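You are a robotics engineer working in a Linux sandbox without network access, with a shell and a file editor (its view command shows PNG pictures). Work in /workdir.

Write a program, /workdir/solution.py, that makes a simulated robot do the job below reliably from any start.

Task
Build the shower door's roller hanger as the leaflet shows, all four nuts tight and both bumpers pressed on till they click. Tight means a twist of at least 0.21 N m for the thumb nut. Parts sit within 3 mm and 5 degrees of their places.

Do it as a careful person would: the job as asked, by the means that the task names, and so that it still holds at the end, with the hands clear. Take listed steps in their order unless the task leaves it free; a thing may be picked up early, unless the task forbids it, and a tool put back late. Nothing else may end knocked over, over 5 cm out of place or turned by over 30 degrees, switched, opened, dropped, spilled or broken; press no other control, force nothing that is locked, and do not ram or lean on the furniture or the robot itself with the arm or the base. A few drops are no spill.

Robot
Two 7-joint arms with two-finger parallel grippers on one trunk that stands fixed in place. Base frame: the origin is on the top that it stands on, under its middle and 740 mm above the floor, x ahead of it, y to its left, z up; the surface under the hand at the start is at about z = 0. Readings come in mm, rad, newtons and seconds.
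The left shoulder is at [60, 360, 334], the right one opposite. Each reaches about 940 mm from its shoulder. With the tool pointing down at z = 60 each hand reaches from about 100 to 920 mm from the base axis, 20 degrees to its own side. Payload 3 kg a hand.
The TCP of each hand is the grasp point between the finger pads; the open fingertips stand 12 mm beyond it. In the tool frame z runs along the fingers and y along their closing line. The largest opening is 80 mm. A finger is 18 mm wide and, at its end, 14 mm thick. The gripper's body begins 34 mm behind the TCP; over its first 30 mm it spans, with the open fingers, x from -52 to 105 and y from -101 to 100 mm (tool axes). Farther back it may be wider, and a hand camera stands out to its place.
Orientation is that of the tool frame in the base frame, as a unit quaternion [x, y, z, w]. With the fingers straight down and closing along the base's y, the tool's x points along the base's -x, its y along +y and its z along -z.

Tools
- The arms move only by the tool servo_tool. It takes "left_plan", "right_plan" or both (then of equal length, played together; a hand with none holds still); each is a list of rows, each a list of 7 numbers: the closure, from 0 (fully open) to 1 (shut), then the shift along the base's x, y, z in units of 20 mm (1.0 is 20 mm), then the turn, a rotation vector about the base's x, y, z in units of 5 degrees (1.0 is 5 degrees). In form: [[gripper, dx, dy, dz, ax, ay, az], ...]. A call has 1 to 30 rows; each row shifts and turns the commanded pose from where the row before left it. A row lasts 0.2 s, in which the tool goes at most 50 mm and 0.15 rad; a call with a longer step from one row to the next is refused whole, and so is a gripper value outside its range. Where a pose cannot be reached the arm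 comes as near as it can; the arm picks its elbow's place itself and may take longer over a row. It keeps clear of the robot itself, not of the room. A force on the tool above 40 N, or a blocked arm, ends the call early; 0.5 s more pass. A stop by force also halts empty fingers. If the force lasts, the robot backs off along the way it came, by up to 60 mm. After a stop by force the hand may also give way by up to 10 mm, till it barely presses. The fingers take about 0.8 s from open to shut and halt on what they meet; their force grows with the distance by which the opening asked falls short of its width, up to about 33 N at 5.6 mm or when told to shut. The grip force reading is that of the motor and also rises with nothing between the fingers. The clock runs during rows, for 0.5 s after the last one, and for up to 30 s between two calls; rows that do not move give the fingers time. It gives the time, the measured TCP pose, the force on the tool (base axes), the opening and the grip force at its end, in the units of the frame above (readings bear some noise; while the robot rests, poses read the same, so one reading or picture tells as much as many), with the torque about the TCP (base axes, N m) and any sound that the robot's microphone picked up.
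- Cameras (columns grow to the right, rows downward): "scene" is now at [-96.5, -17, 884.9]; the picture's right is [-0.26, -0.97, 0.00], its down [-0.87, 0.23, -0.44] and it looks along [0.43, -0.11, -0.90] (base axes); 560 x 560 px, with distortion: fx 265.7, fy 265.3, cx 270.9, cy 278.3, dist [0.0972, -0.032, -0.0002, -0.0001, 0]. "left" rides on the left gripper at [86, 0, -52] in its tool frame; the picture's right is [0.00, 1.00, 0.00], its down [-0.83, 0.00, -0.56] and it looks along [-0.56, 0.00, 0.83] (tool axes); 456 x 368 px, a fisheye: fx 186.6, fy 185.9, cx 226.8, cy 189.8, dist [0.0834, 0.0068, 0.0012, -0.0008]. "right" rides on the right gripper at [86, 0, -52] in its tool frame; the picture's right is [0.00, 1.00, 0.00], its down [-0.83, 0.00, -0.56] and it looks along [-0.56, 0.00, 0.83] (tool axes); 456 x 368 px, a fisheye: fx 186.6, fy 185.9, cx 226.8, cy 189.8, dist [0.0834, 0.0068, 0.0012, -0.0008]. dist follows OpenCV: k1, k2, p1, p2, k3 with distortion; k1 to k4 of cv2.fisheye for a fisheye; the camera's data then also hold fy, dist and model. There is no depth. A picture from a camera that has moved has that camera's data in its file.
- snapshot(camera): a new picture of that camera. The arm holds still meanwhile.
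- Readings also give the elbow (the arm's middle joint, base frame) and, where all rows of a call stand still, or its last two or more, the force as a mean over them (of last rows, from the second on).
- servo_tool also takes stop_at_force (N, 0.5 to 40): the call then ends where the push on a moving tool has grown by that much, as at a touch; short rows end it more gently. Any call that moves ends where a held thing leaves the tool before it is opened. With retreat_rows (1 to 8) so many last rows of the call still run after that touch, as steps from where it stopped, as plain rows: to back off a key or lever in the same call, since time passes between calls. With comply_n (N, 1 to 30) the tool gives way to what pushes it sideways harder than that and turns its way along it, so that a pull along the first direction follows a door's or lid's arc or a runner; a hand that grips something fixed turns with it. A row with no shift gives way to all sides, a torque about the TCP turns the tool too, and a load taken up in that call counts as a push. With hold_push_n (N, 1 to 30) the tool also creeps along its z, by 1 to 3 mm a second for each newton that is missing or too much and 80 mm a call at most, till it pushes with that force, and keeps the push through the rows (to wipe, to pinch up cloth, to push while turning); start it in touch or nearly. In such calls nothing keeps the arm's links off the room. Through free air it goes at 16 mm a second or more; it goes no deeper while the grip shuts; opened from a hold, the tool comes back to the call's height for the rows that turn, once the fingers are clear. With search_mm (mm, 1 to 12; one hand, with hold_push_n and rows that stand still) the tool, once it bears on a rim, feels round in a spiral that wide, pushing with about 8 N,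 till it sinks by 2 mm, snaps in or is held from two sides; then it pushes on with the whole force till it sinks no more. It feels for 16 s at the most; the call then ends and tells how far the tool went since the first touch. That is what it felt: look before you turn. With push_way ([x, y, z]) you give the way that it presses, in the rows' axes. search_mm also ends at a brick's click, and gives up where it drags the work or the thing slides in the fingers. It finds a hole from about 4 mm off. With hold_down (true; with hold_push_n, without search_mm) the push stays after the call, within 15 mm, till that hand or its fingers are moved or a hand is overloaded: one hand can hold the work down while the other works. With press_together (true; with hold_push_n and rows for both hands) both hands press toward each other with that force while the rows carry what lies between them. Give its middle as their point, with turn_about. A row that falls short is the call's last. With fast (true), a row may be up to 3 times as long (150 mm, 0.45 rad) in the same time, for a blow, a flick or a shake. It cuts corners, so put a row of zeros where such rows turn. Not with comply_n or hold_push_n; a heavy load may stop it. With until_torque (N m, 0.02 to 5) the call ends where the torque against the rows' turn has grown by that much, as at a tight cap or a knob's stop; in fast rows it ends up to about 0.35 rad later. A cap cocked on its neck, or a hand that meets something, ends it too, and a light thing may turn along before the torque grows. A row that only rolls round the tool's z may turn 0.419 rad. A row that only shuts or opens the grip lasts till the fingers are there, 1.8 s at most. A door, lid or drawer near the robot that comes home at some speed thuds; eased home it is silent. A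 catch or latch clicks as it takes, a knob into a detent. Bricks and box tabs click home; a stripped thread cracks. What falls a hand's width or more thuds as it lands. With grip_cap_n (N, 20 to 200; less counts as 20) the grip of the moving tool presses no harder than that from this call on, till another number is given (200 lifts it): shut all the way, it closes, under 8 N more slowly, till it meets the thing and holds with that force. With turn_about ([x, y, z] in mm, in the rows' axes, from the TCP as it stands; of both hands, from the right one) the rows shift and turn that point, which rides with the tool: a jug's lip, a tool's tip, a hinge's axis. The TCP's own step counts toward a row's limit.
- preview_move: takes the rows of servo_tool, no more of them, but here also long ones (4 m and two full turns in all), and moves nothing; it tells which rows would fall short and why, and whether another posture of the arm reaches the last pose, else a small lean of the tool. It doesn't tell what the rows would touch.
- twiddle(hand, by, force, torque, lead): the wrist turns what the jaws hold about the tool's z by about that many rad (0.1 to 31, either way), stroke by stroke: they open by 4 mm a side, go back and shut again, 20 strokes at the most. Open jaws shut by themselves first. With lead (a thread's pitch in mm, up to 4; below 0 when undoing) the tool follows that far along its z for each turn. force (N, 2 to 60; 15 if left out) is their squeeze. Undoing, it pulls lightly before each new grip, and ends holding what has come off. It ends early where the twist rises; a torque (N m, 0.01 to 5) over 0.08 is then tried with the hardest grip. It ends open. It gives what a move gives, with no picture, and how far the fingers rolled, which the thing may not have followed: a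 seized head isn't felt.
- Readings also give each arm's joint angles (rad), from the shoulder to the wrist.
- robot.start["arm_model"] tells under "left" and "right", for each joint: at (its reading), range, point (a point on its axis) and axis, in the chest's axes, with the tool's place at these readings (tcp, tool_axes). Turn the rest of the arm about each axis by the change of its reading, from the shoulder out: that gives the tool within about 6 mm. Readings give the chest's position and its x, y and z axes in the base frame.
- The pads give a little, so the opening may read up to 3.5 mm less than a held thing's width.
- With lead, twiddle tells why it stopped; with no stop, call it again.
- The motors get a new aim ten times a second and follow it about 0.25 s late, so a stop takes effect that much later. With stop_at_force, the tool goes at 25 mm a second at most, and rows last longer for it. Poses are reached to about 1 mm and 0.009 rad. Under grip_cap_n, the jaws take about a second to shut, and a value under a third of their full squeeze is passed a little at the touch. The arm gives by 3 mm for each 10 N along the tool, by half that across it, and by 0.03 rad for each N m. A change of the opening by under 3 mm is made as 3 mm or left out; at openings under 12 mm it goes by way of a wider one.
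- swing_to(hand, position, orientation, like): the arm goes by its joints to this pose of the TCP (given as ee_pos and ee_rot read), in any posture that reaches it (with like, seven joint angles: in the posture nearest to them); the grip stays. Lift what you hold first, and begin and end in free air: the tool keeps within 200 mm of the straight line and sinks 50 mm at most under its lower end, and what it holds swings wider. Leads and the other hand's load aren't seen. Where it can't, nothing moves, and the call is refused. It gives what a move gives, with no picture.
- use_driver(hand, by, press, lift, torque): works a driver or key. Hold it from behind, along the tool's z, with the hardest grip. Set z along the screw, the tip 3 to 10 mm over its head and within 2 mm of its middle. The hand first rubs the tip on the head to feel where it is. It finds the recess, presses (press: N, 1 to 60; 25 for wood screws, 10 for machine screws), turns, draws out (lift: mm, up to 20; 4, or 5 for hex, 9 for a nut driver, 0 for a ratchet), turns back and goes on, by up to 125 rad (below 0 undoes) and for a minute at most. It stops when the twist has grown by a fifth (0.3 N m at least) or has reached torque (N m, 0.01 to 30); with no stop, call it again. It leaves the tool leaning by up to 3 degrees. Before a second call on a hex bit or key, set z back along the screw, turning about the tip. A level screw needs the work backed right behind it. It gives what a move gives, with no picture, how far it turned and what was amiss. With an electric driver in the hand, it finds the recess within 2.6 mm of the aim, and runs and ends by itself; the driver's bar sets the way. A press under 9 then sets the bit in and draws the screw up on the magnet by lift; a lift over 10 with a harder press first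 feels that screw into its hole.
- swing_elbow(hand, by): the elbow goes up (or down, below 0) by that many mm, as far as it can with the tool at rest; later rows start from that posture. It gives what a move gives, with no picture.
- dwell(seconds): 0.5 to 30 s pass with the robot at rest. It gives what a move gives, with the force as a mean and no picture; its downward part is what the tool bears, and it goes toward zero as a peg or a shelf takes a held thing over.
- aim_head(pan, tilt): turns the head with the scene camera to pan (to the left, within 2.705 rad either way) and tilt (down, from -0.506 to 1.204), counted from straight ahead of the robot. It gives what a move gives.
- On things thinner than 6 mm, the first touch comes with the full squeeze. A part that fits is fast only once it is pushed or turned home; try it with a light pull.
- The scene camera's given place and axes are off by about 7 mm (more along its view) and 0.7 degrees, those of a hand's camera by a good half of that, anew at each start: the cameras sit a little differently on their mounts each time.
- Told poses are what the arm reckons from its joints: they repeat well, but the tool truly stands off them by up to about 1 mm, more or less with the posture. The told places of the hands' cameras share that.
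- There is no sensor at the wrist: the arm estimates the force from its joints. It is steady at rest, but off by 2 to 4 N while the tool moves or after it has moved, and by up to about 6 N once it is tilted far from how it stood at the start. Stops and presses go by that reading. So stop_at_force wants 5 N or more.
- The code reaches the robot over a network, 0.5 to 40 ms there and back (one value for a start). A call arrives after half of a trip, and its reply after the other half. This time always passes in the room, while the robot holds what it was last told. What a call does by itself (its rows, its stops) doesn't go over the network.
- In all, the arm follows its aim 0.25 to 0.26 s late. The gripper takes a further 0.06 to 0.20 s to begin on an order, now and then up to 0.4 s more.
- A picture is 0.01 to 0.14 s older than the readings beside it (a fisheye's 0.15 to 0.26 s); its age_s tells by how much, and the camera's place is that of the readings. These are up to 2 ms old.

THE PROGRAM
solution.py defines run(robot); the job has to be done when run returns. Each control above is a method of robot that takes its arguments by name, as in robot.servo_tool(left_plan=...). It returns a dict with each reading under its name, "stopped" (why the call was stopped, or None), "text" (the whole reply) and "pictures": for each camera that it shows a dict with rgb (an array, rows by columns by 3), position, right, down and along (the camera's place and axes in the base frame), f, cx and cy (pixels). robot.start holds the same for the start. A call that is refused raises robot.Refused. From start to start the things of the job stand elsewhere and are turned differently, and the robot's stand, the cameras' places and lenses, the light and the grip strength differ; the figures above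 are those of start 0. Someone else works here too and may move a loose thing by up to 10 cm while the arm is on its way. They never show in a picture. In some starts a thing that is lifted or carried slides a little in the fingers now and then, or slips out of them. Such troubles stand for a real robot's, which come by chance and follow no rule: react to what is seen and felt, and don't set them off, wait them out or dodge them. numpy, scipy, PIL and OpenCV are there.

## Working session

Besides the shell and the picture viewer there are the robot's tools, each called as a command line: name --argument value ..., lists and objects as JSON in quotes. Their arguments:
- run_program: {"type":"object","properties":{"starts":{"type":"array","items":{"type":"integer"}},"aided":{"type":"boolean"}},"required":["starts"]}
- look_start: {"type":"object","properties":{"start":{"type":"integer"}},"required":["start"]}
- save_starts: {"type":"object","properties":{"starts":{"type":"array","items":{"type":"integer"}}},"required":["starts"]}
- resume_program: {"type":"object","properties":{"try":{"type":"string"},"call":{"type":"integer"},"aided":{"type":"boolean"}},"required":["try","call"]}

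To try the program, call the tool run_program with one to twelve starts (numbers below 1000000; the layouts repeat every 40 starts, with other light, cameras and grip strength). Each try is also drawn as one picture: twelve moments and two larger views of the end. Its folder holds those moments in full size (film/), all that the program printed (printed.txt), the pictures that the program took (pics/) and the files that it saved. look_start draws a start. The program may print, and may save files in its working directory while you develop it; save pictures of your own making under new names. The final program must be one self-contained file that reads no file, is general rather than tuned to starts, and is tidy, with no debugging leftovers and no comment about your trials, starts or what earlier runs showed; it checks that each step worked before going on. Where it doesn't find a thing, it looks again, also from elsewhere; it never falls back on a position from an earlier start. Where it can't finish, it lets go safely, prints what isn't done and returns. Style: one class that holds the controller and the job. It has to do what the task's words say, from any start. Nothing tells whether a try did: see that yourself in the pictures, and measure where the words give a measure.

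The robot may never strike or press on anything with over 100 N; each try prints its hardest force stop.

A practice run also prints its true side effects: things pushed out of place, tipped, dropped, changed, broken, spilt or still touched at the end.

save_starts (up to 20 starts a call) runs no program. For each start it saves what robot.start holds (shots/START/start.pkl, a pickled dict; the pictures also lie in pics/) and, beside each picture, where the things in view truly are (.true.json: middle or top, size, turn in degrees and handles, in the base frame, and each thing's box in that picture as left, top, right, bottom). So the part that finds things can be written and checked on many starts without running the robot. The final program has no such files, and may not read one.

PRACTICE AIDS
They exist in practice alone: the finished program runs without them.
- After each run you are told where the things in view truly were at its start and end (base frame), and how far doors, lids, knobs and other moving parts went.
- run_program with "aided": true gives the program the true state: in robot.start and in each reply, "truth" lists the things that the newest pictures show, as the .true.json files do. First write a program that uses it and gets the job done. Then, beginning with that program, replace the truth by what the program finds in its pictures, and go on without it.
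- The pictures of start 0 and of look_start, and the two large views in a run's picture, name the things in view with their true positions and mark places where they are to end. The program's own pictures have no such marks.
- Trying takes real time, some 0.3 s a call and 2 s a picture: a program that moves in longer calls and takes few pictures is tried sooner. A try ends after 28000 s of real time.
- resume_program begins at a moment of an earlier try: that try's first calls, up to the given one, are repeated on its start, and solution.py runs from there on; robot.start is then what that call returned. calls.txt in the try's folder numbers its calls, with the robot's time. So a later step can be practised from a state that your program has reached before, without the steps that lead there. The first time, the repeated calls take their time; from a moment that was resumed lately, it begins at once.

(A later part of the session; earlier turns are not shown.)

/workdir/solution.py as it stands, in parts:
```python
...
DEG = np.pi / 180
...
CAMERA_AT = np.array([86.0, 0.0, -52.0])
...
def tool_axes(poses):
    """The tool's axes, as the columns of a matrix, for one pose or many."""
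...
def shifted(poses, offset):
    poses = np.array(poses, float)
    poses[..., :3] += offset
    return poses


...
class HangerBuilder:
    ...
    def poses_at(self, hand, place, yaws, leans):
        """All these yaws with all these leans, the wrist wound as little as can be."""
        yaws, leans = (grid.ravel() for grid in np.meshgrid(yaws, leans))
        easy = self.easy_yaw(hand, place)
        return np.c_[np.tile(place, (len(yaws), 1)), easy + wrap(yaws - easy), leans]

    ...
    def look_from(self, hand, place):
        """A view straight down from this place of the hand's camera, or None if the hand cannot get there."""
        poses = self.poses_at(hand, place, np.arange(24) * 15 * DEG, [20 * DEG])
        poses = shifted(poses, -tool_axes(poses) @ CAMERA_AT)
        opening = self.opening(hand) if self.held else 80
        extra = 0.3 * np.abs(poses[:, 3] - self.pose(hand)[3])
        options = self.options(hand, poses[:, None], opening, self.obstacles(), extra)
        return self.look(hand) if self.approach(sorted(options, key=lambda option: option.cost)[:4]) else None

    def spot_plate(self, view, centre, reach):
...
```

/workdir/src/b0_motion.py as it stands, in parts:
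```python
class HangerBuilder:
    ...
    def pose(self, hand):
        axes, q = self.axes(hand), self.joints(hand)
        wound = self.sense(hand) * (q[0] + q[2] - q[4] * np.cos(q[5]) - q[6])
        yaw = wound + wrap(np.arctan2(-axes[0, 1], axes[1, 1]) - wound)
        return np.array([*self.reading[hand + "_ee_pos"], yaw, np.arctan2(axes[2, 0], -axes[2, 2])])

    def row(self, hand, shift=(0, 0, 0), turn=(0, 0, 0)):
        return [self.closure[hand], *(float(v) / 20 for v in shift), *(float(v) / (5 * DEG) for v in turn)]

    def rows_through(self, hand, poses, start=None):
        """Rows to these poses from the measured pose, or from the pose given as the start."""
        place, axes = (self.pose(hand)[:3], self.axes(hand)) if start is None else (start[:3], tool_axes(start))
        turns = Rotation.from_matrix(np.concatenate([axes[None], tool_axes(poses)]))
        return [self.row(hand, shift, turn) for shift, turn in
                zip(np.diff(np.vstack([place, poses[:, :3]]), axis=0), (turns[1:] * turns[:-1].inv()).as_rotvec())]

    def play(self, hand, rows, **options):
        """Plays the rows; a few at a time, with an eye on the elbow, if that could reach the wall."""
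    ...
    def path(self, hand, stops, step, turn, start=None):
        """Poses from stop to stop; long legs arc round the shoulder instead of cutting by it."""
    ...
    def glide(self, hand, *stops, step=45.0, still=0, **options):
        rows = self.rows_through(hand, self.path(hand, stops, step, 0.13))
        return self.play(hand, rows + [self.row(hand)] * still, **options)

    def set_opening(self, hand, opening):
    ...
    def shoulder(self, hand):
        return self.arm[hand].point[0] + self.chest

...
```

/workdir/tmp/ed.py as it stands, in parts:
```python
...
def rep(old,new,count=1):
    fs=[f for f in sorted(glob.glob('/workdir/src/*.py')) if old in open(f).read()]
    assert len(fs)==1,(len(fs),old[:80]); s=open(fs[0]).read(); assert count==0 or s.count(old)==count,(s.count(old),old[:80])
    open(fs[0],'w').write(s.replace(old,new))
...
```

```bash
cd /workdir && cat src/f0_job.py src/z_debug.py; ls runs | tail -8
```

```text
    # ------------------------------------------------------------------ the job

    def over_seat(self, seat, pose):
        """The pose, corrected so that the held part is just where it is to sit."""
        goal = self.seated(seat)
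        pose = np.array(pose)
        if seat.kind.length:
            pose[3] += wrap(yaw_of(goal) - pose[3], TAU / 2)
        pose[:3] = goal.place - tool_axes(pose) @ self.held.place
        return pose

    def face_seat(self, seat, hands):
        """Brings a hand over the seat and measures the plate from there, or else from higher up.
        Returns the option taken and the view."""
        just_found = False
        for _ in range(3):
            option = self.approach([way for hand in hands for way in self.seat_options(hand, seat, self.seat_lean)])
            if option is None:
                raise Mishap(f"the hand does not get to the seat of the {seat.name}")
            view, expected = self.look(option.hand), self.seated(seat).place
            if self.held:
                self.check_hold(view)
            if not (self.measure_plate(view) or just_found):
                self.find_plate_again(option.hand)
                just_found = True
            elif np.linalg.norm(self.seated(seat).place - expected) < 8:
                return option, view
        raise Mishap("the hanger plate is not where it was seen")

    def lower(self, seat, pose, tries):
        """Lowers the held part over its stud and returns the pose that let it on, or None. If it lands on the stud's
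        end it was well off, if on the shoulder under the thread only a little: each try goes to where the stud most
        likely is after the tries before."""
        hand, kind = self.held.hand, seat.kind
        entered = seat.on_end - 2.2 if kind is NUT else 5 if kind is BUMPER else 8.5
        last = 1.5 if kind.length else 0.5
        offsets = np.mgrid[-3:3.1:0.2, -3:3.1:0.2, 0:1].reshape(3, -1).T
        apart = np.linalg.norm(offsets[:, None] - offsets, axis=-1)
        slides_on, meets_end = np.interp(apart, [0.3, 0.9], [0.92, 0]), np.interp(apart, [0.9, 1.7], [0.04, 0.92])
        odds = np.exp(-np.sum((offsets - [0.2, 0, 0]) ** 2, 1) / 2)
        for _ in range(tries):
            best = np.argmax(slides_on @ odds)
            aim = shifted(pose, turned(pose[3]) @ offsets[best])
            self.glide(hand, shifted(aim, UP * (seat.on_end + 4)), step=15)
            self.settle(hand, shifted(aim, UP * (seat.on_end + 4)))
            self.glide(hand, shifted(aim, last * UP), step=3, stop_at_force=11 if kind is BUMPER else 6)
            height = self.pose(hand)[2] - pose[2]
            if kind is NUT and height < 3:
                self.reject_nut(self.held)
            if height < entered:
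                if kind is not NUT and height > last + 1.5:
                    self.glide(hand, shifted(aim, last * UP), step=1.5, stop_at_force=10)
                return aim
            odds *= 1 - slides_on[best]
            if seat.on_end > THREAD + 5:
                odds *= meets_end[best] if height > seat.on_end - 6 else 1 - meets_end[best]
        self.lift(hand)
        return None

    def reject_nut(self, held):
        """Keeps hold of a nut that slides freely on its stud, so that it is lifted off and turned over."""
        self.held, held.axes = held, held.axes @ UPSIDE_DOWN
        raise Mishap("the nut does not catch the thread, it is upside down")

    def push(self, hand, pose, force):
        """Pushes down toward this pose till the force has grown by so much; tells whether something clicked."""
        reply = self.glide(hand, shifted(pose, -force / 2.5 * UP), step=1.5, stop_at_force=force)
        return any(sound in reply["text"] for sound in ("snap", "click"))

    def press_home(self, hand, seat, pose):
        """Presses the bumper on in the grip and then, if it has not clicked, with the shut fingertips on its top."""
        if self.push(hand, pose, 25):
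            return
        on_top = by_fingertips(np.r_[self.seated(seat).place + UP * BUMPER.height / 2, pose[3:]])
        self.grip(hand, BUMPER.width + 10)
        self.move(hand, shifted(pose, UP * (seat.on_end + 22)), shifted(on_top, UP * (seat.on_end + 6)), step=15)
        self.grip(hand, 0)
        if not self.push(hand, on_top, 34) and self.pose(hand)[2] - on_top[2] > 1:
            raise Mishap(f"the {seat.name} did not click")

    def turning_range(self, hand, pose, seat):
        """The widest span of yaws, round this pose's, through which the hand can turn over the seat."""
        steps = np.arange(-28, 29)
        poses = pose + np.outer(0.2 * steps, [0, 0, 0, 1, 0])
        costs = self.costs(hand, poses[:, None], NUT.width + 8, self.obstacles(around=self.seated(seat)), daring=5.0)
        blocked = steps[np.isinf(costs) | (np.abs(poses[:, 3] - self.easy_yaw(hand, pose)) > 2.55)]
        low, high = blocked[blocked < 0].max(initial=-29) + 1, blocked[blocked > 0].min(initial=29) - 1
        if high - low < 4:
            raise Mishap(f"there is no room to turn the {seat.name}")
        return pose[3] + 0.2 * low, pose[3] + 0.2 * high

    def roll(self, hand, start, end):
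        """Turns the tool about its own axis as from one pose to the other, and returns how far it turned."""
        before = self.pose(hand)[3]
        count = max(1, int(np.ceil(abs(end[3] - start[3]) / 0.4)))
        self.play(hand, self.rows_through(hand, np.linspace(start, end, count + 1)[1:], start))
        return abs(self.pose(hand)[3] - before)

    def screw_down(self, held, seat, pose):
        """Turns the nut clockwise in long strokes, following its thread, till it stands the twist of a tight nut."""
        hand = held.hand
        low, high = self.turning_range(hand, pose, seat)
        too_high = pose[2] - (self.seated(seat).place[2] - NUT.height / 2 + NUT.grip)
        start, pose, turn = self.pose(hand)[2] - too_high, shifted(pose, -too_high * UP), 0.0
        due = max(start - pose[2], 0) / PITCH * TAU + 3
        spins_on_seat = start - pose[2] < 2.5

        def at(yaw, turn):
            return np.r_[pose[:2], max(start - turn * PITCH / TAU, pose[2]), yaw, pose[4]]

        def wind_to(yaw):
            """Turns the open fingers round the nut, keeping them centred on it."""
            now = self.pose(hand)[3]
            if np.linalg.norm(self.pose(hand)[:3] - at(now, turn)[:3]) > 2:
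                self.settle(hand, at(now, turn))
            self.roll(hand, at(now, turn), at(yaw, turn))
            if np.linalg.norm(self.pose(hand)[:3] - at(yaw, turn)[:3]) > 1:
                self.settle(hand, at(yaw, turn))

        while turn < due + 20 and self.opening(hand) > NUT.width - 5:
            yaw = self.pose(hand)[3]
            stroke = min(max(due - turn, 2), max(yaw - low, 0))
            turn += max(self.roll(hand, at(yaw, turn), at(yaw - stroke, turn + stroke)), 0.1)
            self.grip(hand, NUT.width + 10)
            if turn > due - 0.2:
                wind_to(np.clip(self.pose(hand)[3], min(low + 1.2, high), max(high - 0.5, low + 0.6)))
                reply = self.call("twiddle", hand=hand, by=0.6, force=60, torque=TIGHT, lead=PITCH)
                self.set_opening(hand, self.opening(hand))
                if "torque asked" in (reply["stopped"] or ""):
                    return
                spins_on_seat &= not reply["stopped"]
            wind_to(min(high, low + max(due - turn, 2)))
            self.grip(hand, 0)
        if spins_on_seat and self.opening(hand) > NUT.width - 5:
            self.reject_nut(held)
        raise Mishap(f"the {seat.name} does not tighten")

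    def height_on_stud(self, seat, view):
        """How far above its seat the view shows the part on its stud, or None if it shows no such part there."""
        part = self.seated(seat)
        offsets = np.mgrid[-0.8:0.9:0.8, -0.8:0.9:0.8, -1:seat.on_end + 1:0.5].reshape(3, -1).T
        scores = edge_match(view, seat.kind, part.place + offsets, part.axes)
        scores -= (0.01 if seat.kind.length else 0.002) * offsets[:, 2]
        part.place = part.place + offsets[scores.argmax()]
        tint = tinted(colours_at(view, skin(part)), seat.kind).mean()
        return offsets[scores.argmax(), 2] if scores.max() + 0.1 * tint > seat.least_match else None

    def fasten(self, seat, pose):
        """Takes the held part, which is on its stud, all the way home, lets go and makes sure that it sits there."""
        held, hand, self.held = self.held, self.held.hand, None
        if seat.kind is NUT:
            self.screw_down(held, seat, pose)
        elif seat.kind is BUMPER:
            self.press_home(hand, seat, pose)
        if 3 < self.opening(hand) < seat.kind.width + 5:
            self.grip(hand, seat.kind.width + 9)
        self.move(hand, shifted(self.pose(hand), UP * (TRAVEL_Z - self.pose(hand)[2])), step=20)
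        view = self.look(hand)
        self.measure_plate(view)
        height = self.height_on_stud(seat, view)
        if height is None or height > SEEN_SEATED:
            raise Mishap(f"the {seat.name} is not seen in its seat")

    def resume(self, seat):
        """After a mishap the part may be on its stud already: finishes it if so, and tells whether it was."""
        for _ in range(2):
            option, view = self.face_seat(seat, self.seat_hands)
            height, part = self.height_on_stud(seat, view), self.seated(seat)
            if height is None:
                continue
            if height > SEEN_SEATED or seat.kind in (NUT, BUMPER):
                pose = self.grip_poses(option.hand, part, option.stops[1, 3:4], [self.seat_lean])[0]
                part.place = part.place + UP * height
                self.seize(option.hand, part, shifted(pose, UP * height))
                if seat.kind not in (NUT, BUMPER):
                    self.glide(option.hand, shifted(pose, UP), step=1.5, stop_at_force=10)
                self.fasten(seat, pose)
            return True
        self.begun = None
        self.lose(seat.kind, self.seated(seat).place)
        return False

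    def mount(self, seat):
        self.choose_hands(seat)
        if self.begun is seat and not self.held and self.resume(seat):
            return
        self.take(seat.kind)
        for tries in (7, 18):
            option, _ = self.face_seat(seat, [self.held.hand])
            self.begun = seat
            pose = self.lower(seat, self.over_seat(seat, option.stops[1]), tries)
            if pose is not None:
                return self.fasten(seat, pose)
        self.held.doubtful = True
        raise Mishap(f"the {seat.name} does not go on")

    def recover(self):
        """After a mishap: opens the fingers that carry nothing and lifts the hands clear."""
        for hand in HANDS:
            if not (self.held and self.held.hand == hand) and self.opening(hand) < 60:
                self.grip(hand, self.opening(hand) + 10)
            if self.pose(hand)[2] < TRAVEL_Z - 5:
                self.lift(hand)

    def persist(self, step, *arguments):
        """Tries a step, and again after each mishap as long as that seems safe."""
        for hand in HANDS:
            self.tried[hand].clear()
        for attempt in range(14):
            try:
                if attempt:
                    self.recover()
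                return step(*arguments)
            except (Mishap, self.robot.Refused) as mishap:
                print(f"Trouble: {mishap}.")
                if self.knocks > 4:
                    break
        raise Mishap("a step failed again and again")

    def withdraw(self):
        """Puts down what a hand still holds and takes both hands out of the way."""
        if self.held:
            hand = self.held.hand
            try:
                self.set_down()
            except Mishap:
                if self.held:
                    self.glide(hand, self.pose(hand) * [1, 1, 0, 1, 1], step=5, stop_at_force=6)
                    self.release(12)
        self.recover()
        for hand in HANDS:
            self.park(hand)

    def build(self):
        try:
            for hand in HANDS:
                self.move(hand, raised(self.pose(hand), LEAFLET.top + 70))
            self.get_bearings()
            self.choose_park_poses()
            for hand in HANDS:
                self.persist(self.calibrate, hand)
                self.persist(self.survey, hand, self.plate[:3], self.all_found, 260, True)
            self.map_stands()
            for seat in SEATS:
                self.persist(self.mount, seat)
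                self.done.append(seat)
            print("The roller hanger is built.")
        except (Mishap, self.robot.Refused) as mishap:
            print(f"Giving up: {mishap}. Not done: " + ", ".join(seat.name for seat in SEATS[len(self.done):]) + ".")
        if self.park_poses:
            try:
                self.withdraw()
            except (Mishap, self.robot.Refused) as mishap:
                print(f"The hands are not out of the way: {mishap}.")




import pickle,time,traceback,sys
np.set_printoptions(suppress=True,linewidth=200,precision=2)
NAMES={'axle bush':'bush','door roller':'roller','thick washer':'washer','thumb nut':'nut','pane sleeve':'sleeve','end bumper':'bumper','gasket strip':'gasket','clamp bar':'clamp bar'}
CAP=2600; DROP=0
class Spy:
    def __init__(s,robot,log): s.r=robot; s.start=robot.start; s.Refused=robot.Refused; s.log=log; s.n=0; s.prev=0; s.last=None; s.t=0
    def __getattr__(s,name):
        def f(**k):
            s.n+=1
            if s.t>CAP: raise TimeoutError('cap')
            try: r=getattr(s.r,name)(**k)
            except s.Refused as e: s.log('REFUSED',name,str(e)[:200]); raise
            s.t=r.get('t',s.t)
            if name=='preview_move':
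                s.prev+=1
                if 'fall short' in r['text']: s.log('  preview',list(k)[0][:5],r['text'][:170].replace('\n',' '))
            elif name=='snapshot': s.last=r
            else:
                if name[:5]=='swing': s.log(name,k['hand'],r[k['hand']+'_elbow'],r['stopped'])
                if r.get('stopped') and not('until_torque' in k or 'stop_at_force' in k and 'as was asked' in r['stopped']): s.log('STOPPED',name,r['stopped'][:100],'t',r['t'],*([r[h+k] for h in HANDS for k in ('_ee_pos','_wrist_force','_elbow')] if name!='twiddle' else []))
                if 'heard' in r['text']: s.log('SOUND',[l for l in r['text'].split('\n') if 'heard' in l])
            return r
        return f
class Debug(HangerBuilder):
    def __init__(s,robot):
        s.f=open('log.txt','w'); s.k=0; s.dropped=set(); s.recent=[]; s.rng=np.random.default_rng(int(abs(sum(robot.start['left_ee_pos'])*10+robot.start['pictures']['scene']['f']*1000))); super().__init__(Spy(robot,s.note))
    def note(s,*w):
        print('%.0f #%d'%(s.reading['t'],s.robot.n),*[round(float(x),2) if isinstance(x,(float,np.floating)) else x for x in w],file=s.f,flush=True)
    def look(s,c):
        v=super().look(c); r=s.robot.last; s.k+=1; who=sys._getframe(1).f_code.co_name; v.k=s.k; v.truth=r.get('truth') or []; s.recent=s.recent[-2:]+[v]
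        flat=lambda t:None if t is None else {k:(x.name if k=='kind' else x) for k,x in vars(t).items()}
        pickle.dump(dict(pictures={c:r['pictures'][c]},truth=v.truth,reading={k:x for k,x in s.reading.items() if k.startswith(c) or k=='t'},err=s.camera_error[c],table=v.table,plate=s.plate,leaflet=s.leaflet,held=flat(s.held),done=len(s.done),who=who,astray=set(s.astray),stands=s.stands,things=[flat(t) for t in s.things]),open('v%03d_%s.pkl'%(s.k,who),'wb'))
        if s.held and v.truth:
            C=s.carried(); T=[t for t in v.truth if NAMES.get(t['name'])==C.kind.name]
            if T: t=min(T,key=lambda t:np.linalg.norm(t['centre']-C.place)); s.note('  v%d'%s.k,who,'in hand: truth-belief (tool)',(t['centre']-C.place)@s.axes(c),'tilt',t['tilt'])
        return v
    def update_map(s,v):
        t0=time.process_time(); super().update_map(v)
        s.note('  v%d map'%v.k,v.place.round(),' '.join('%s%d'%(k.name[:3],len(s.loose(k))) for k in KINDS),'cpu',time.process_time()-t0)
    def calibrate(s,h): super().calibrate(h); s.note('cal',h,s.camera_error[h],s.plate)
    def seize(s,h,t,p):
        s.note('seize',h,t.kind.name,t.place,'axis',t.axes[:,2],'score',getattr(t,'score',0),'yaw/lean',p[3:]/DEG,'askew'*t.askew)
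        try: super().seize(h,t,p)
        finally: s.note('  width',s.opening(h),s.held and s.held.place,s.pose(h)[2]-p[2])
    def drag(s,h,t,a,b): s.note('drag',h,t.kind.name,a,b); super().drag(h,t,a,b)
    def choose_hands(s,seat): super().choose_hands(seat); (len(s.seat_hands)<2 or s.seat_lean) and s.note('  hands',s.seat_hands,s.seat_lean/DEG)
    def face_seat(s,seat,hands):
        r=super().face_seat(seat,hands)
        if DROP and s.held and seat.name not in s.dropped and s.rng.random()<(0.5 if seat.kind is BUSH else 1):
            s.dropped.add(seat.name); h=s.held.hand; kind=s.held.kind
            for _ in range(6):
                t=s.seated(seat).place+s.rng.normal(size=3)*12 if s.rng.random()<0.35 else s.on_plate([s.rng.uniform(-58,58),s.rng.uniform(-120,120)*(0.6 if kind.length else 1),0])
                p=s.pose(h); p[:2]=t[:2]; p[3]+=s.rng.normal()*0.25
                if s.travel(h,[p],s.opening(h),False): break
            s.note('TESTDROP',kind.name,(s.pose(h)[:3]-s.plate[:3])@turned(s.plate[3])); s.release(20); s.call('dwell',seconds=1); s.lose(kind,s.pose(h)[:3]); raise Mishap('test drop')
        return r
    def inspect(s,kind,centre,*a):
        k0=s.k; super().inspect(kind,centre,*a); seen=[]
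        for v in s.recent[-(s.k-k0):] if s.k>k0 else []:
            for t in v.truth:
                c=np.array(t['centre'])
                if NAMES.get(t['name'])!=kind.name or np.linalg.norm((c-centre)[:2])>200 or any(np.linalg.norm(c-x)<4 for x in seen) or any(np.linalg.norm(s.seated(d).place-c)<5 for d in s.done if d.kind is kind): continue
                seen.append(c); n=min(s.loose(kind),key=lambda x:np.linalg.norm(x.place-c),default=None); e=999 if n is None else np.linalg.norm(n.place-c)
                s.note('INSPECT v%d-%d'%(k0+1,s.k),kind.name,'true on plate',((c-s.plate*[1,1,0,0]@np.eye(4)[:,:3])@turned(s.plate[3])).round(),'tilt',t['tilt'],'err',e,n is not None and ('askew' if n.askew else 'plain','%.0f'%np.degrees(np.arccos(np.clip(n.axes[2,2],-1,1))),round(float(n.score),2)))
                if e>6 and s.k-k0>1 and DROP and s.missing(kind):
                    f=fit_freely(s.recent[-(s.k-k0):],kind,c+s.rng.normal(size=(20000,3)),Rotation.random(20000).as_matrix(),np.array([s.plate_prism()]),s.rng)
                    s.note('  INJECT',f.place-c,f.axes[:,2],f.score); s.things=[x for x in s.things if not s.overlap(x,f)]+[f]
    def set_down(s): s.note('set_down'); super().set_down()
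    def mount(s,seat):
        s.note('=====',seat.name)
        try: super().mount(seat)
        except Mishap as e: s.note('MISHAP',e); raise
def run(robot):
    global print
    b=Debug(robot)
    if DROP:
        import builtins
        print=lambda *w,**k: None if 'test drop' in str(w[0]) else builtins.print(*w,**k)
    try: b.build()
    except TimeoutError: print('CAP at',SEATS[len(b.done)].name)
    except Exception: print(traceback.format_exc()[-600:]); b.note(traceback.format_exc())
    print('t',b.reading['t'],'calls',b.robot.n,'previews',b.robot.prev,'looks',b.k,'cpu',round(time.process_time()))
030_start143
030_start144
031_start142
032_start142
033_start142
033_start22
033_start3
033_start62
```

```bash
cd /workdir && grep -n "MISHAP\|AT " runs/033_start3/log.txt | head -40; n=$(grep -n "MISHAP" runs/033_start3/log.txt | head -1 | cut -d: -f1); sed -n "$((n-45)),$((n+3))p" runs/033_start3/log.txt | cut -c1-260
```

```text
4:58 #34 AT right 3 [127.6  -81.8  111.5    0.52   0.35] [ 0.06 -0.41  1.31  2.85  0.86  0.9   0.07]
6:83 #44 AT left 3 [-139.6   -37.4   111.     -2.88    0.35] [ 1.12  0.41  0.97  2.36 -0.72  0.96 -0.24]
21:148 #70 AT left 3 [ 52.7  -93.9  113.1   -0.52   0.35] [ 0.37  0.48  1.09  2.42 -0.22  0.72  1.11]
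62:185 #120 MISHAP the left arm finds no way back
119 #59   preview left_ left hand would fall short: row 14, 15, 16, 17, 18 (row 14: the arm would meet the robot's body; short by 8.0 mm and 0.017 rad; another posture of the arm reaches the las
119 #60   preview left_ left hand would fall short: row 14, 15 (row 14: the arm would meet the robot's body; short by 23.0 mm and 0.105 rad; another posture of the arm reaches the last pose)
119 #61   preview left_ left hand would fall short: row 13, 14 (row 13: the arm would meet the robot's body; short by 27.0 mm and 0.14 rad; another posture of the arm reaches the last pose)
137 #67 swing_to left [56.9, 389.9, 658.8] None
148 #70 AT left 3 [ 52.7  -93.9  113.1   -0.52   0.35] [ 0.37  0.48  1.09  2.42 -0.22  0.72  1.11]
156 #73 PARKED True 8.6
156 #74   preview left_ left hand would fall short: row 23, 24, 25, 26, 27, 28, 29 (row 23: the arm would meet the robot's body; short by 9.0 mm and 0.035 rad; another posture of the arm reaches
156 #75   preview left_ left hand would fall short: row 18, 19, 20, 21, 22, 23, 24 (row 18: the arm would meet the robot's body; short by 77.0 mm and 0.367 rad; another posture of the arm reache
156 #76   preview left_ left hand would fall short: row 23, 24, 25, 26, 27, 28, 29 (row 23: the arm would meet the robot's body; short by 9.0 mm and 0.035 rad; another posture of the arm reaches
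156 #77   preview left_ left hand would fall short: row 24, 25, 26, 27, 28 (row 24: the arm would meet the robot's body; short by 35.0 mm and 0.122 rad; another posture of the arm reaches the la
156 #78   preview left_ left hand would fall short: row 24, 25 (row 24: the arm would meet the robot's body; short by 59.0 mm and 0.349 rad; another posture of the arm reaches the last pose)
170 #82   preview left_ left hand would fall short: row 4, 5, 6, 7, 8, 9, 10, 11, 12, 13, 14, 15, 16, 17 (row 4: the arm would meet the robot's body; short by 40.0 mm and 0.14 rad; another postu
170 #83   preview left_ left hand would fall short: row 4, 5, 6, 7, 8, 9, 10, 11, 12, 13, 14, 15, 16, 17 (row 4: the arm would meet the robot's body; short by 40.0 mm and 0.14 rad; another postu
170 #84   preview left_ left hand would fall short: row 4, 5, 6, 7, 8, 9, 10, 11, 12, 13, 14, 15, 16, 17, 18, 19, 20 (row 4: the arm would meet the robot's body; short by 40.0 mm and 0.14 rad; a
170 #85   preview left_ left hand would fall short: row 4, 5, 6, 7, 8, 9, 10, 11, 12, 13, 14, 15, 16, 17 (row 4: the arm would meet the robot's body; short by 40.0 mm and 0.14 rad; another postu
170 #86   preview left_ left hand would fall short: row 4, 5, 6, 7, 8, 9, 10, 11, 12, 13, 14, 15, 16, 17 (row 4: the arm would meet the robot's body; short by 40.0 mm and 0.14 rad; another postu
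170 #87   preview left_ left hand would fall short: row 4, 5, 6, 7, 8, 9, 10, 11, 12, 13, 14, 15, 16, 17, 18, 19, 20 (row 4: the arm would meet the robot's body; short by 40.0 mm and 0.14 rad; a
170 #88   preview left_ left hand would fall short: row 4, 5, 6, 7, 8, 9, 10, 11, 12, 13, 14, 15, 16, 17, 18, 19, 20, 21, 22, 23, 24, 25, 26, 27, 28 (row 4: the arm would meet the robot's body; 
170 #89   preview left_ left hand would fall short: row 4, 5, 6, 7, 8, 9, 10, 11, 12, 13, 14, 15, 16, 17, 18, 19, 20, 21, 22, 23, 24, 25, 26, 27, 28 (row 4: the arm would meet the robot's body; 
170 #90   preview left_ left hand would fall short: row 4, 5, 6, 7, 8, 9, 10, 11, 12, 13, 14, 15, 16, 17, 18, 19, 20, 21, 22, 23, 24, 25, 26, 27, 28, 29, 30 (row 4: the arm would meet the robot'
170 #91   preview left_ left hand would fall short: row 5 (row 5: the arm would meet the robot's body; short by 13.0 mm and 0.07 rad; another posture of the arm reaches the last pose)
170 #92   preview left_ left hand would fall short: row 5 (row 5: the arm would meet the robot's body; short by 13.0 mm and 0.07 rad; another posture of the arm reaches the last pose)
170 #93   preview left_ left hand would fall short: row 5 (row 5: the arm would meet the robot's body; short by 13.0 mm and 0.07 rad; another posture of the arm reaches the last pose)
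170 #94 swing_elbow left [-60.6, 354.1, 637.1] None
172 #95   preview left_ left hand would fall short: row 4, 5, 6, 7, 8, 9, 10, 11, 12, 13, 14, 15, 16, 17, 18, 19, 20, 21, 22, 23, 24, 25, 26, 27, 28 (row 4: the arm would meet the robot's body; 
172 #96   preview left_ left hand would fall short: row 4, 5, 6, 7, 8, 9, 10, 11, 12, 13, 14, 15, 16, 17, 18, 19, 20, 21, 22, 23, 24, 25, 26, 27, 28 (row 4: the arm would meet the robot's body; 
172 #97   preview left_ left hand would fall short: row 4, 5, 6, 7, 8, 9, 10, 11, 12, 13, 14, 15, 16, 17, 18, 19, 20, 21, 22, 23, 24, 25, 26, 27, 28, 29, 30 (row 4: the arm would meet the robot'
172 #98   preview left_ left hand would fall short: row 5 (row 5: the arm would meet the robot's body; short by 13.0 mm and 0.07 rad; another posture of the arm reaches the last pose)
172 #99   preview left_ left hand would fall short: row 5 (row 5: the arm would meet the robot's body; short by 13.0 mm and 0.07 rad; another posture of the arm reaches the last pose)
172 #100   preview left_ left hand would fall short: row 5 (row 5: the arm would meet the robot's body; short by 13.0 mm and 0.07 rad; another posture of the arm reaches the last pose)
174 #102 REFUSED swing_to it found no way there; nothing moved
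182 #106   preview left_ left hand would fall short: row 6, 7, 8, 9, 10, 11, 12, 13, 14 (row 6: joint 7 at its end (1 is at the shoulder); short by 36.0 mm and 0.227 rad; another posture of the a
182 #107   preview left_ left hand would fall short: row 7, 8, 9, 10, 11, 12, 13, 14, 15 (row 7: joint 2, 7 at its end (1 is at the shoulder); short by 33.0 mm and 0.209 rad; another posture of t
182 #108   preview left_ left hand would fall short: row 9, 10, 11, 12, 13, 14, 15, 16, 17, 18 (row 9: joint 2, 7 at its end (1 is at the shoulder); short by 6.0 mm and 0.035 rad; another posture
182 #109   preview left_ left hand would fall short: row 7, 8, 9, 10, 11, 12, 13, 14, 15, 16, 17 (row 7: joint 7 at its end (1 is at the shoulder); short by 28.0 mm and 0.175 rad; another posture
182 #110   preview left_ left hand would fall short: row 6, 7, 8, 9, 10, 11, 12, 13, 14, 15, 16, 17, 18 (row 6: joint 7 at its end (1 is at the shoulder); short by 21.0 mm and 0.175 rad; another 
182 #111   preview left_ left hand would fall short: row 10, 11, 12, 13, 14, 15, 16, 17, 18, 19, 20, 21, 22, 23 (row 10: joint 7 at its end (1 is at the shoulder); short by 36.0 mm and 0.175 rad;
182 #112 swing_elbow left [-23.1, 436.8, 639.9] None
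183 #113   preview left_ left hand would fall short: row 6, 7, 8, 9, 10, 11, 12, 13, 14 (row 6: joint 7 at its end (1 is at the shoulder); short by 37.0 mm and 0.244 rad; another posture of the a
183 #114   preview left_ left hand would fall short: row 7, 8, 9, 10, 11, 12, 13, 14, 15 (row 7: joint 2, 7 at its end (1 is at the shoulder); short by 33.0 mm and 0.209 rad; another posture of t
183 #115   preview left_ left hand would fall short: row 9, 10, 11, 12, 13, 14, 15, 16, 17, 18 (row 9: joint 2, 7 at its end (1 is at the shoulder); short by 6.0 mm and 0.035 rad; another posture
183 #116   preview left_ left hand would fall short: row 7, 8, 9, 10, 11, 12, 13, 14, 15, 16, 17 (row 7: joint 7 at its end (1 is at the shoulder); short by 29.0 mm and 0.175 rad; another posture
183 #117   preview left_ left hand would fall short: row 6, 7, 8, 9, 10, 11, 12, 13, 14, 15, 16, 17, 18 (row 6: joint 7 at its end (1 is at the shoulder); short by 21.0 mm and 0.175 rad; another 
183 #118   preview left_ left hand would fall short: row 10, 11, 12, 13, 14, 15, 16, 17, 18, 19, 20, 21, 22, 23 (row 10: joint 7 at its end (1 is at the shoulder); short by 36.0 mm and 0.175 rad;
185 #120 REFUSED swing_to it found no way there; nothing moved
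185 #120 MISHAP the left arm finds no way back
185 #121   preview left_ left hand would fall short: row 5, 6, 7, 8, 9, 10, 11, 12, 13, 14, 15, 16, 17, 18, 19, 20, 21 (row 5: joint 2, 7 at its end (1 is at the shoulder); short by 5.0 mm and 0.
185 #122   preview left_ left hand would fall short: row 4, 5, 6, 7, 8, 9, 10, 11, 12, 13, 14, 15 (row 4: joint 2, 7 at its end (1 is at the shoulder); short by 9.0 mm and 0.279 rad; another post
185 #123   preview left_ left hand would fall short: row 4, 5, 6, 7, 8, 9, 10, 11, 12, 13, 14, 15 (row 4: joint 2, 7 at its end (1 is at the shoulder); short by 9.0 mm and 0.279 rad; another post
```

```bash
cd /workdir && for s in 142 22 3 62; do echo == $s; python3 - <<E
import re
L=open('runs/033_start$s/log.txt').read().split('\n')
prev=0;sw=0;ref=0
for l in L:
    if 'preview' in l: prev+=1
    if 'swing_elbow' in l: sw+=1
    if 'REFUSED' in l: ref+=1
    if 'forced' in l: f='F'
    if ' AT ' in l: print(l.split(' AT ')[1][:62],'| pre: prev',prev,'elb',sw,'ref',ref,end=' '); prev=sw=ref=0; f=''
    if 'PARKED' in l or 'MISHAP' in l:
        print('->',l.split(' ',2)[2][:30],'prev',prev,'elb',sw,'ref',ref,f); prev=sw=ref=0
        if 'MISHAP' in l: break
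E
done
```

```text
== 142
left 3 [107.4   -5.9  111.7   -0.26   0.35] [-0.21  0.36  1.45 | pre: prev 0 elb 0 ref 0 -> PARKED True 14.9 prev 0 elb 1 ref 0 
left 3 [-47.5   84.6  112.5   -3.67   0.35] [ 0.95 -0.71  1.59 | pre: prev 0 elb 0 ref 0 -> PARKED True 40.8 prev 0 elb 2 ref 0 F
left 3 [ 80.6   61.6  112.4    0.     0.35] [ 0.33 -0.37  1.19 | pre: prev 0 elb 0 ref 0 -> PARKED True 9.8 prev 0 elb 0 ref 0 
right 1 [ 209.6  -100.6   619.4     1.04   -0.  ] [ 0.73 -0.68 | pre: prev 0 elb 0 ref 0 -> PARKED True 0.0 prev 0 elb 0 ref 0 
left 3 [-163.2    55.7   111.     -3.14    0.35] [ 0.73 -0.84  | pre: prev 0 elb 0 ref 0 -> PARKED True 13.1 prev 0 elb 0 ref 0 
left 3 [-80.2  140.2  111.8   -2.88   0.35] [ 1.06 -1.    1.58 | pre: prev 0 elb 0 ref 0 -> PARKED True 32.2 prev 0 elb 2 ref 0 F
left 3 [-118.9    95.6   111.1    -3.4     0.35] [ 1.01 -1.28  | pre: prev 3 elb 0 ref 0 -> PARKED True 11.0 prev 0 elb 0 ref 0 
left 3 [ 88.9   47.   111.     0.01   0.35] [ 0.03 -0.79  1.49 | pre: prev 0 elb 0 ref 0 -> PARKED True 9.2 prev 0 elb 0 ref 0 
left 3 [206.3    1.1  111.7   -0.     0.35] [-0.74 -0.27  1.88 | pre: prev 0 elb 0 ref 0 -> PARKED True 8.3 prev 0 elb 0 ref 0 
right 2 [210.1  -99.6  619.     1.04  -0.  ] [ 0.72 -0.68  0.1 | pre: prev 0 elb 0 ref 0 -> PARKED True 0.0 prev 0 elb 0 ref 0 
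right 3 [154.4  -25.5  111.8    1.05   0.35] [0.66 0.04 0.6  2 | pre: prev 0 elb 0 ref 0 -> PARKED True 5.5 prev 0 elb 0 ref 0 
left 3 [-158.5    56.8   111.5    -3.14    0.35] [ 0.78 -1.11  | pre: prev 0 elb 0 ref 0 -> PARKED True 10.5 prev 0 elb 0 ref 0 
left 3 [-77.3   95.6  112.4   -3.14   0.35] [ 0.94 -0.58  1.49 | pre: prev 7 elb 0 ref 0 -> PARKED True 13.7 prev 0 elb 0 ref 0 
right 3 [145.2  -30.3  110.9    0.53   0.35] [ 0.55 -0.01  0.7 | pre: prev 0 elb 0 ref 0 -> PARKED True 5.5 prev 0 elb 0 ref 0 
left 3 [134.   -27.7  111.6   -0.27   0.35] [-0.46 -0.46  1.81 | pre: prev 0 elb 0 ref 0 -> PARKED True 8.7 prev 0 elb 0 ref 0 
left 3 [-138.5   145.6   111.2    -3.14    0.35] [ 1.15 -1.23  | pre: prev 3 elb 0 ref 0 -> PARKED True 10.8 prev 0 elb 0 ref 0 
left 3 [142.6  -51.3  110.8   -0.52   0.34] [-0.65 -0.44  1.98 | pre: prev 0 elb 0 ref 0 -> PARKED True 9.4 prev 0 elb 0 ref 0 
left 3 [-163.5    27.9   112.1    -2.88    0.34] [ 0.63 -1.26  | pre: prev 0 elb 0 ref 0 -> PARKED True 29.2 prev 0 elb 2 ref 0 F
== 22
right 1 [210.2  -99.9  619.4    1.04  -0.  ] [ 0.88 -0.67  0.0 | pre: prev 0 elb 0 ref 0 -> PARKED True 0.0 prev 0 elb 0 ref 0 
left 3 [-90.9   70.   113.1   -3.4    0.35] [ 1.32 -0.14  0.84 | pre: prev 1 elb 0 ref 0 -> PARKED True 30.1 prev 0 elb 2 ref 0 F
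right 3 [118.6  -80.9  111.5    0.     0.35] [ 0.97 -0.2   0.3 | pre: prev 0 elb 0 ref 0 -> PARKED True 5.5 prev 0 elb 0 ref 0 
left 3 [-123.    150.5   111.6    -2.62    0.35] [ 1.04 -1.25  | pre: prev 0 elb 0 ref 0 -> PARKED True 10.7 prev 0 elb 0 ref 0 
left 3 [-55.4   76.4  111.3   -3.66   0.35] [ 1.14 -0.3   1.   | pre: prev 0 elb 0 ref 0 -> PARKED True 15.1 prev 0 elb 0 ref 0 
right 1 [209.8  -99.4  620.3    1.04   0.01] [ 1.   -0.66  0.0 | pre: prev 0 elb 0 ref 0 -> PARKED True 0.0 prev 0 elb 0 ref 0 
left 3 [168.6    8.7  111.5   -0.79   0.35] [-0.09  0.26  1.25 | pre: prev 0 elb 0 ref 0 -> PARKED True 7.8 prev 0 elb 0 ref 0 
right 2 [132.9  -96.   112.5    0.78   0.35] [ 1.02 -0.16  0.2 | pre: prev 0 elb 0 ref 0 -> PARKED True 5.4 prev 0 elb 0 ref 0 
left 3 [-128.8   -30.6   111.1    -3.14    0.35] [ 0.46 -1.14  | pre: prev 15 elb 2 ref 1 -> PARKED True 14.9 prev 2 elb 0 ref 0 
left 3 [142.     1.1  111.6   -0.52   0.35] [-0.4  -0.48  1.74 | pre: prev 0 elb 0 ref 0 -> PARKED True 40.6 prev 1 elb 3 ref 0 F
left 3 [132.6   31.8  111.5   -0.26   0.34] [-0.21 -0.78  1.58 | pre: prev 0 elb 0 ref 0 -> PARKED True 7.8 prev 0 elb 0 ref 0 
left 3 [163.   -77.2  110.6   -0.78   0.35] [-0.89 -0.44  2.19 | pre: prev 0 elb 0 ref 0 -> PARKED True 8.0 prev 0 elb 0 ref 0 
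left 3 [-63.5  146.6  111.2   -2.62   0.35] [ 1.01 -1.29  1.61 | pre: prev 0 elb 0 ref 0 -> PARKED True 10.6 prev 0 elb 0 ref 0 
left 3 [ 87.8   42.7  112.3   -0.     0.35] [ 0.01 -0.99  1.52 | pre: prev 0 elb 0 ref 0 -> PARKED True 34.3 prev 0 elb 2 ref 0 F
left 3 [158.4   80.1  111.7   -0.79   0.35] [ 0.03 -0.23  1.23 | pre: prev 0 elb 0 ref 0 -> PARKED True 8.4 prev 0 elb 0 ref 0 
left 3 [  82.9  -101.    111.4    -0.52    0.36] [-0.7  -0.46  | pre: prev 0 elb 0 ref 0 -> PARKED True 9.8 prev 0 elb 0 ref 0 
right 3 [ 58.4  -60.4  112.7   -0.27   0.35] [ 1.06 -0.21  0.5 | pre: prev 0 elb 0 ref 0 -> PARKED True 5.4 prev 0 elb 0 ref 0 
left 3 [-159.5    16.7   111.6    -3.14    0.35] [ 0.62 -1.03  | pre: prev 0 elb 0 ref 0 -> PARKED True 28.5 prev 3 elb 2 ref 0 F
left 3 [-80.1  113.3  111.8   -3.4    0.35] [ 1.35 -0.32  0.98 | pre: prev 7 elb 0 ref 0 -> PARKED True 15.6 prev 0 elb 0 ref 0 
== 3
right 3 [127.6  -81.8  111.5    0.52   0.35] [ 0.06 -0.41  1.3 | pre: prev 0 elb 0 ref 0 -> PARKED True 8.2 prev 0 elb 0 ref 0 
left 3 [-139.6   -37.4   111.     -2.88    0.35] [ 1.12  0.41  | pre: prev 0 elb 0 ref 0 -> PARKED True 28.7 prev 0 elb 2 ref 0 F
left 3 [ 52.7  -93.9  113.1   -0.52   0.35] [ 0.37  0.48  1.09 | pre: prev 3 elb 0 ref 0 -> PARKED True 8.6 prev 0 elb 0 ref 0 
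-> MISHAP the left arm finds no w prev 35 elb 2 ref 2 
== 62
left 3 [-88.3   80.5  111.6   -3.67   0.35] [ 0.95 -0.59  1.57 | pre: prev 3 elb 0 ref 0 -> PARKED True 12.7 prev 3 elb 0 ref 0 
left 3 [ 83.    69.4  111.4    0.     0.35] [ 0.1  -0.97  1.48 | pre: prev 0 elb 0 ref 0 -> PARKED True 45.8 prev 24 elb 4 ref 1 F
left 3 [ 99.7  111.5  111.5   -1.05   0.35] [ 0.46 -0.36  1.04 | pre: prev 0 elb 0 ref 0 -> PARKED True 8.0 prev 0 elb 0 ref 0 
left 3 [-45.9   86.8  113.1   -3.67   0.35] [ 1.   -0.56  1.46 | pre: prev 0 elb 0 ref 0 -> PARKED True 12.2 prev 0 elb 0 ref 0 
left 3 [-132.1   -37.8   111.2    -2.62    0.35] [ 0.36 -1.33  | pre: prev 6 elb 0 ref 0 -> PARKED True 16.3 prev 0 elb 0 ref 0 
left 3 [133.8   57.7  111.2   -0.52   0.34] [ 0.28 -0.13  1.01 | pre: prev 0 elb 0 ref 0 -> PARKED True 35.8 prev 0 elb 2 ref 0 F
left 3 [-149.1    42.    110.8    -3.92    0.35] [ 0.76 -0.63  | pre: prev 5 elb 0 ref 0 -> PARKED True 11.8 prev 0 elb 0 ref 0 
left 3 [-143.     41.8   111.1    -3.14    0.35] [ 0.75 -1.36  | pre: prev 1 elb 0 ref 0 -> PARKED True 21.5 prev 12 elb 1 ref 1 
left 3 [ 74.1  -86.4  112.6   -0.52   0.35] [ 0.31  0.47  1.09 | pre: prev 2 elb 0 ref 0 -> PARKED True 8.5 prev 0 elb 0 ref 0 
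right 3 [179.1  -28.3  112.     1.04   0.35] [0.71 0.05 0.49 2 | pre: prev 0 elb 0 ref 0 -> PARKED True 24.3 prev 0 elb 2 ref 0 F
left 3 [212.6   20.1  112.1   -0.52   0.35] [-0.72 -0.31  1.86 | pre: prev 0 elb 0 ref 0 -> PARKED True 8.9 prev 0 elb 0 ref 0 
left 3 [-89.1  117.7  111.6   -3.14   0.35] [ 1.03 -0.95  1.61 | pre: prev 0 elb 0 ref 0 -> PARKED True 10.7 prev 0 elb 0 ref 0 
left 3 [-142.9    74.5   111.6    -2.88    0.35] [ 0.77 -1.    | pre: prev 0 elb 0 ref 0 -> PARKED True 10.5 prev 0 elb 0 ref 0 
left 3 [-132.9    38.7   111.4    -3.93    0.35] [ 1.2  -0.01  | pre: prev 0 elb 0 ref 0 -> PARKED True 26.7 prev 0 elb 2 ref 0 F
left 3 [154.4   82.4  111.9   -0.     0.35] [-0.98  0.37  1.94 | pre: prev 0 elb 0 ref 0 -> PARKED True 14.1 prev 0 elb 0 ref 0 
left 3 [-170.1    61.9   112.5    -3.41    0.35] [ 0.85 -1.17  | pre: prev 3 elb 0 ref 0 -> PARKED True 11.1 prev 0 elb 0 ref 0 
left 3 [-85.7  105.3  112.3   -3.15   0.36] [ 1.15 -0.33  1.19 | pre: prev 0 elb 0 ref 0 -> PARKED True 13.7 prev 0 elb 0 ref 0 
right 1 [ 209.1  -100.8   619.6     1.05   -0.01] [ 0.77 -0.68 | pre: prev 0 elb 0 ref 0 -> PARKED True 0.0 prev 0 elb 0 ref 0 
left 3 [144.4   -4.9  110.7   -0.52   0.35] [-0.12  0.32  1.31 | pre: prev 0 elb 0 ref 0 -> PARKED True 14.4 prev 0 elb 0 ref 0 
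```

```bash
cd /workdir && cat src/a0_head.py; ls shots | wc -l
```

```text
"""Builds the shower door's roller hanger: bushes, rollers, washers and nuts on the axle studs;
gasket, sleeves, clamp bar and nuts on the clamp studs; a bumper on each pin.

Lengths are in mm and angles in rad. A tool pose is (x, y, z, yaw, lean): the fingers close along
a level line that yaw turns about the vertical, and lean tips the tool about that line (above 0:
the hand camera goes up). Yaw is not wrapped, so it also tells how far the wrist is wound.
"""
from itertools import chain, islice, product
from types import SimpleNamespace

import cv2
import numpy as np
from scipy.optimize import least_squares
from scipy.spatial.transform import Rotation

DEG = np.pi / 180
TAU = 2 * np.pi
UP = np.array([0.0, 0.0, 1.0])
HANDS = ("left", "right")
OTHER = {"left": "right", "right": "left"}
CAMERA_AT = np.array([86.0, 0.0, -52.0])
CAMERA_LOOKS = np.array([-0.559, 0.0, 0.829])

PLATE = SimpleNamespace(half=(56.0, 120.0), corner=14.5, top=8.0, under=3.5)
LEAFLET = SimpleNamespace(half=(97.0, 210.0), top=266.0, foot=9.0, slope=58.4 * DEG)
LEVEL = np.eye(3)[:2]
UPSIDE_DOWN = np.diag([-1.0, 1.0, -1.0])
LEANS = np.array([-32, -25, -12, 0, 15, 30, 42, 50]) * DEG
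STEEP_LEANS = np.array([-32, -25, 42, 50, 55]) * DEG
# Bearing (degrees outward), distance from the shoulder and height, in the order of preference.
PARK_PLACES = ((90, 480, 300), (65, 480, 300), (0, 300, 620), (-30, 300, 620), (-60, 300, 620))
TRAVEL_Z = 90.0
LOOK_BACK = 45.0
PITCH = 1.25
THREAD = 15.0
TIGHT = 0.24
SEEN_SEATED = 4.5


class Mishap(Exception):
    """A step went wrong and may be tried again."""


# ---------------------------------------------------------------------- geometry

def unit(v):
    return v / np.maximum(np.linalg.norm(v, axis=-1, keepdims=True), 1e-9)


def wrap(angle, period=TAU):
    return (angle + period / 2) % period - period / 2


def heading(yaw):
    return np.array([np.cos(yaw), np.sin(yaw), 0.0])


def turned(yaw):
    return Rotation.from_rotvec(yaw * UP).as_matrix()


def tipped(angle):
    return Rotation.from_rotvec([0, angle, 0]).as_matrix()


def tool_axes(poses):
    """The tool's axes, as the columns of a matrix, for one pose or many."""
    poses = np.asarray(poses, float)
    cy, sy, cl, sl = np.cos(poses[..., 3]), np.sin(poses[..., 3]), np.cos(poses[..., 4]), np.sin(poses[..., 4])
    x = np.stack([-cy * cl, -sy * cl, sl], -1)
    y = np.stack([-sy, cy, 0 * cy], -1)
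    return np.stack([x, y, np.cross(x, y)], -1)


def shifted(poses, offset):
    poses = np.array(poses, float)
    poses[..., :3] += offset
    return poses


def backed(poses, distance):
    return shifted(poses, -tool_axes(poses)[..., 2] * np.asarray(distance)[..., None])


def raised(poses, height):
    """Backed along the fingers till the TCP is at least that high."""
    poses = np.asarray(poses, float)
    return backed(poses, np.maximum(height - poses[..., 2], 0) / np.cos(poses[..., 4]))


def prism(place, yaw, half, radius, top, bottom=0.0):
    """An upright obstacle: a rectangle of these half sizes, grown by the radius. Nothing passes under it."""
    return np.array([place[0], place[1], yaw, half[0], half[1], radius, bottom, top], float)


def prism_distance(points, prisms):
    """From each point to each prism; the prisms' index comes last."""
    x, y, yaw, half_x, half_y, radius, _, top = np.asarray(prisms, float).reshape(-1, 8).T
    dx, dy = points[..., :1] - x, points[..., 1:2] - y
    along = np.maximum(np.abs(dx * np.cos(yaw) + dy * np.sin(yaw)) - half_x, 0)
    across = np.maximum(np.abs(dy * np.cos(yaw) - dx * np.sin(yaw)) - half_y, 0)
    side, above = np.hypot(along, across) - radius, points[..., 2:] - top
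    return np.hypot(np.maximum(side, 0), np.maximum(above, 0)) + np.minimum(np.maximum(side, above), 0)


def hand_spheres(opening):
    """Spheres (x, y, z, radius) in the tool frame that fill the fingers, hand, camera and wrist."""
    pad = opening / 2
    half = [(x, pad + y, 9, 3) for x in (-6, 0, 6) for y in (3, 11)]
    half += [(0, pad + 9, -1, 9), (0, pad + 12, -13, 11), (0, pad + 15, -25, 12)]
    half += [(x, y, -50, 16) for x in (-10, 10) for y in (14, 38, 62, 85)]
    half += [(0, y, -80, 29) for y in (15, 45, 73)]
    half += [(-44, y, z, 9) for y in (7, 22) for z in (-54, -80)]
    whole = half + [(x, -y, z, r) for x, y, z, r in half]
    whole += [(92, 0, -64, 19), (60, 0, -82, 9), (45, 45, -135, 28)]
    whole += [(0, 0, -145, 46), (0, 0, -190, 48), (0, 0, -235, 50)]
    return np.array(whole, float)


def lowest_tcp(lean):
    """The TCP's height above a surface that the fingertips just clear."""
    return 13.2 * np.cos(lean) + 9.8 * np.abs(np.sin(lean))


def by_fingertips(poses):
    """The poses that bring the lowest of the shut fingertips to where these poses have the TCP."""
    poses = np.asarray(poses, float)
    return shifted(backed(poses, 12), 9 * np.sign(poses[..., 4:]) * tool_axes(poses)[..., 0])


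def hand_side(poses):
    """The level direction from the fingertips to a leaning hand."""
    return np.sign(poses[:, 4:]) * np.c_[np.cos(poses[:, 3]), np.sin(poses[:, 3]), np.zeros(len(poses))]


40
```

```bash
cd /workdir && cp -r src tmp/src_033 && python3 - <<'E'
import sys; sys.path.insert(0,'tmp')
from ed import *
rep('''        """A view straight down from this place of the hand's camera, or None if the hand cannot get there."""
        poses = self.poses_at(hand, place, np.arange(24) * 15 * DEG, [20 * DEG])
        poses = shifted(poses, -tool_axes(poses) @ CAMERA_AT)
        opening = self.opening(hand) if self.held else 80
        extra = 0.3 * np.abs(poses[:, 3] - self.pose(hand)[3])
''','''        """A view straight down from this place of the hand's camera, or None if the hand cannot get there.
        The hand stays out of the nook behind the head's mast, where the arm may get stuck."""
        poses = self.poses_at(hand, place, np.arange(24) * 15 * DEG, [20 * DEG])
        poses = shifted(poses, -tool_axes(poses) @ CAMERA_AT)
        opening = self.opening(hand) if self.held else 80
        in_nook = (poses[:, 0] < 0) & (poses[:, 1] * np.sign(self.shoulder(hand)[1]) < 130)
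        extra = np.where(in_nook, np.inf, 0.3 * np.abs(poses[:, 3] - self.pose(hand)[3]))
''')
rep('''        rows = self.rows_through(hand, self.path(hand, stops, step, 0.13))
        return self.play(hand, rows + [self.row(hand)] * still, **options)
''','''        """Goes through the stops. A tool that stands crooked is straightened over as many rows as that takes."""
        first, *rest = self.rows_through(hand, self.path(hand, stops, step, 0.13))
        parts = 1 + int(np.linalg.norm(first[4:]) * 5 * DEG / 0.148)
        rows = [[first[0], *(value / parts for value in first[1:])]] * parts + rest
        return self.play(hand, rows + [self.row(hand)] * still, **options)
''')
E
./mk.sh && cat tmp/stress.py >> solution.py && python3 -c "import solution"; grep -n "def glide" -A8 src/b0_motion.py
```

```text
1998 solution.py
115:    def glide(self, hand, *stops, step=45.0, still=0, **options):
116-        """Goes through the stops. A tool that stands crooked is straightened over as many rows as that takes."""
117-        first, *rest = self.rows_through(hand, self.path(hand, stops, step, 0.13))
118-        parts = 1 + int(np.linalg.norm(first[4:]) * 5 * DEG / 0.148)
119-        rows = [[first[0], *(value / parts for value in first[1:])]] * parts + rest
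120-        return self.play(hand, rows + [self.row(hand)] * still, **options)
121-
122-    def set_opening(self, hand, opening):
123-        self.closure[hand] = float(np.clip(1 - opening / 80, 0, 1))
```

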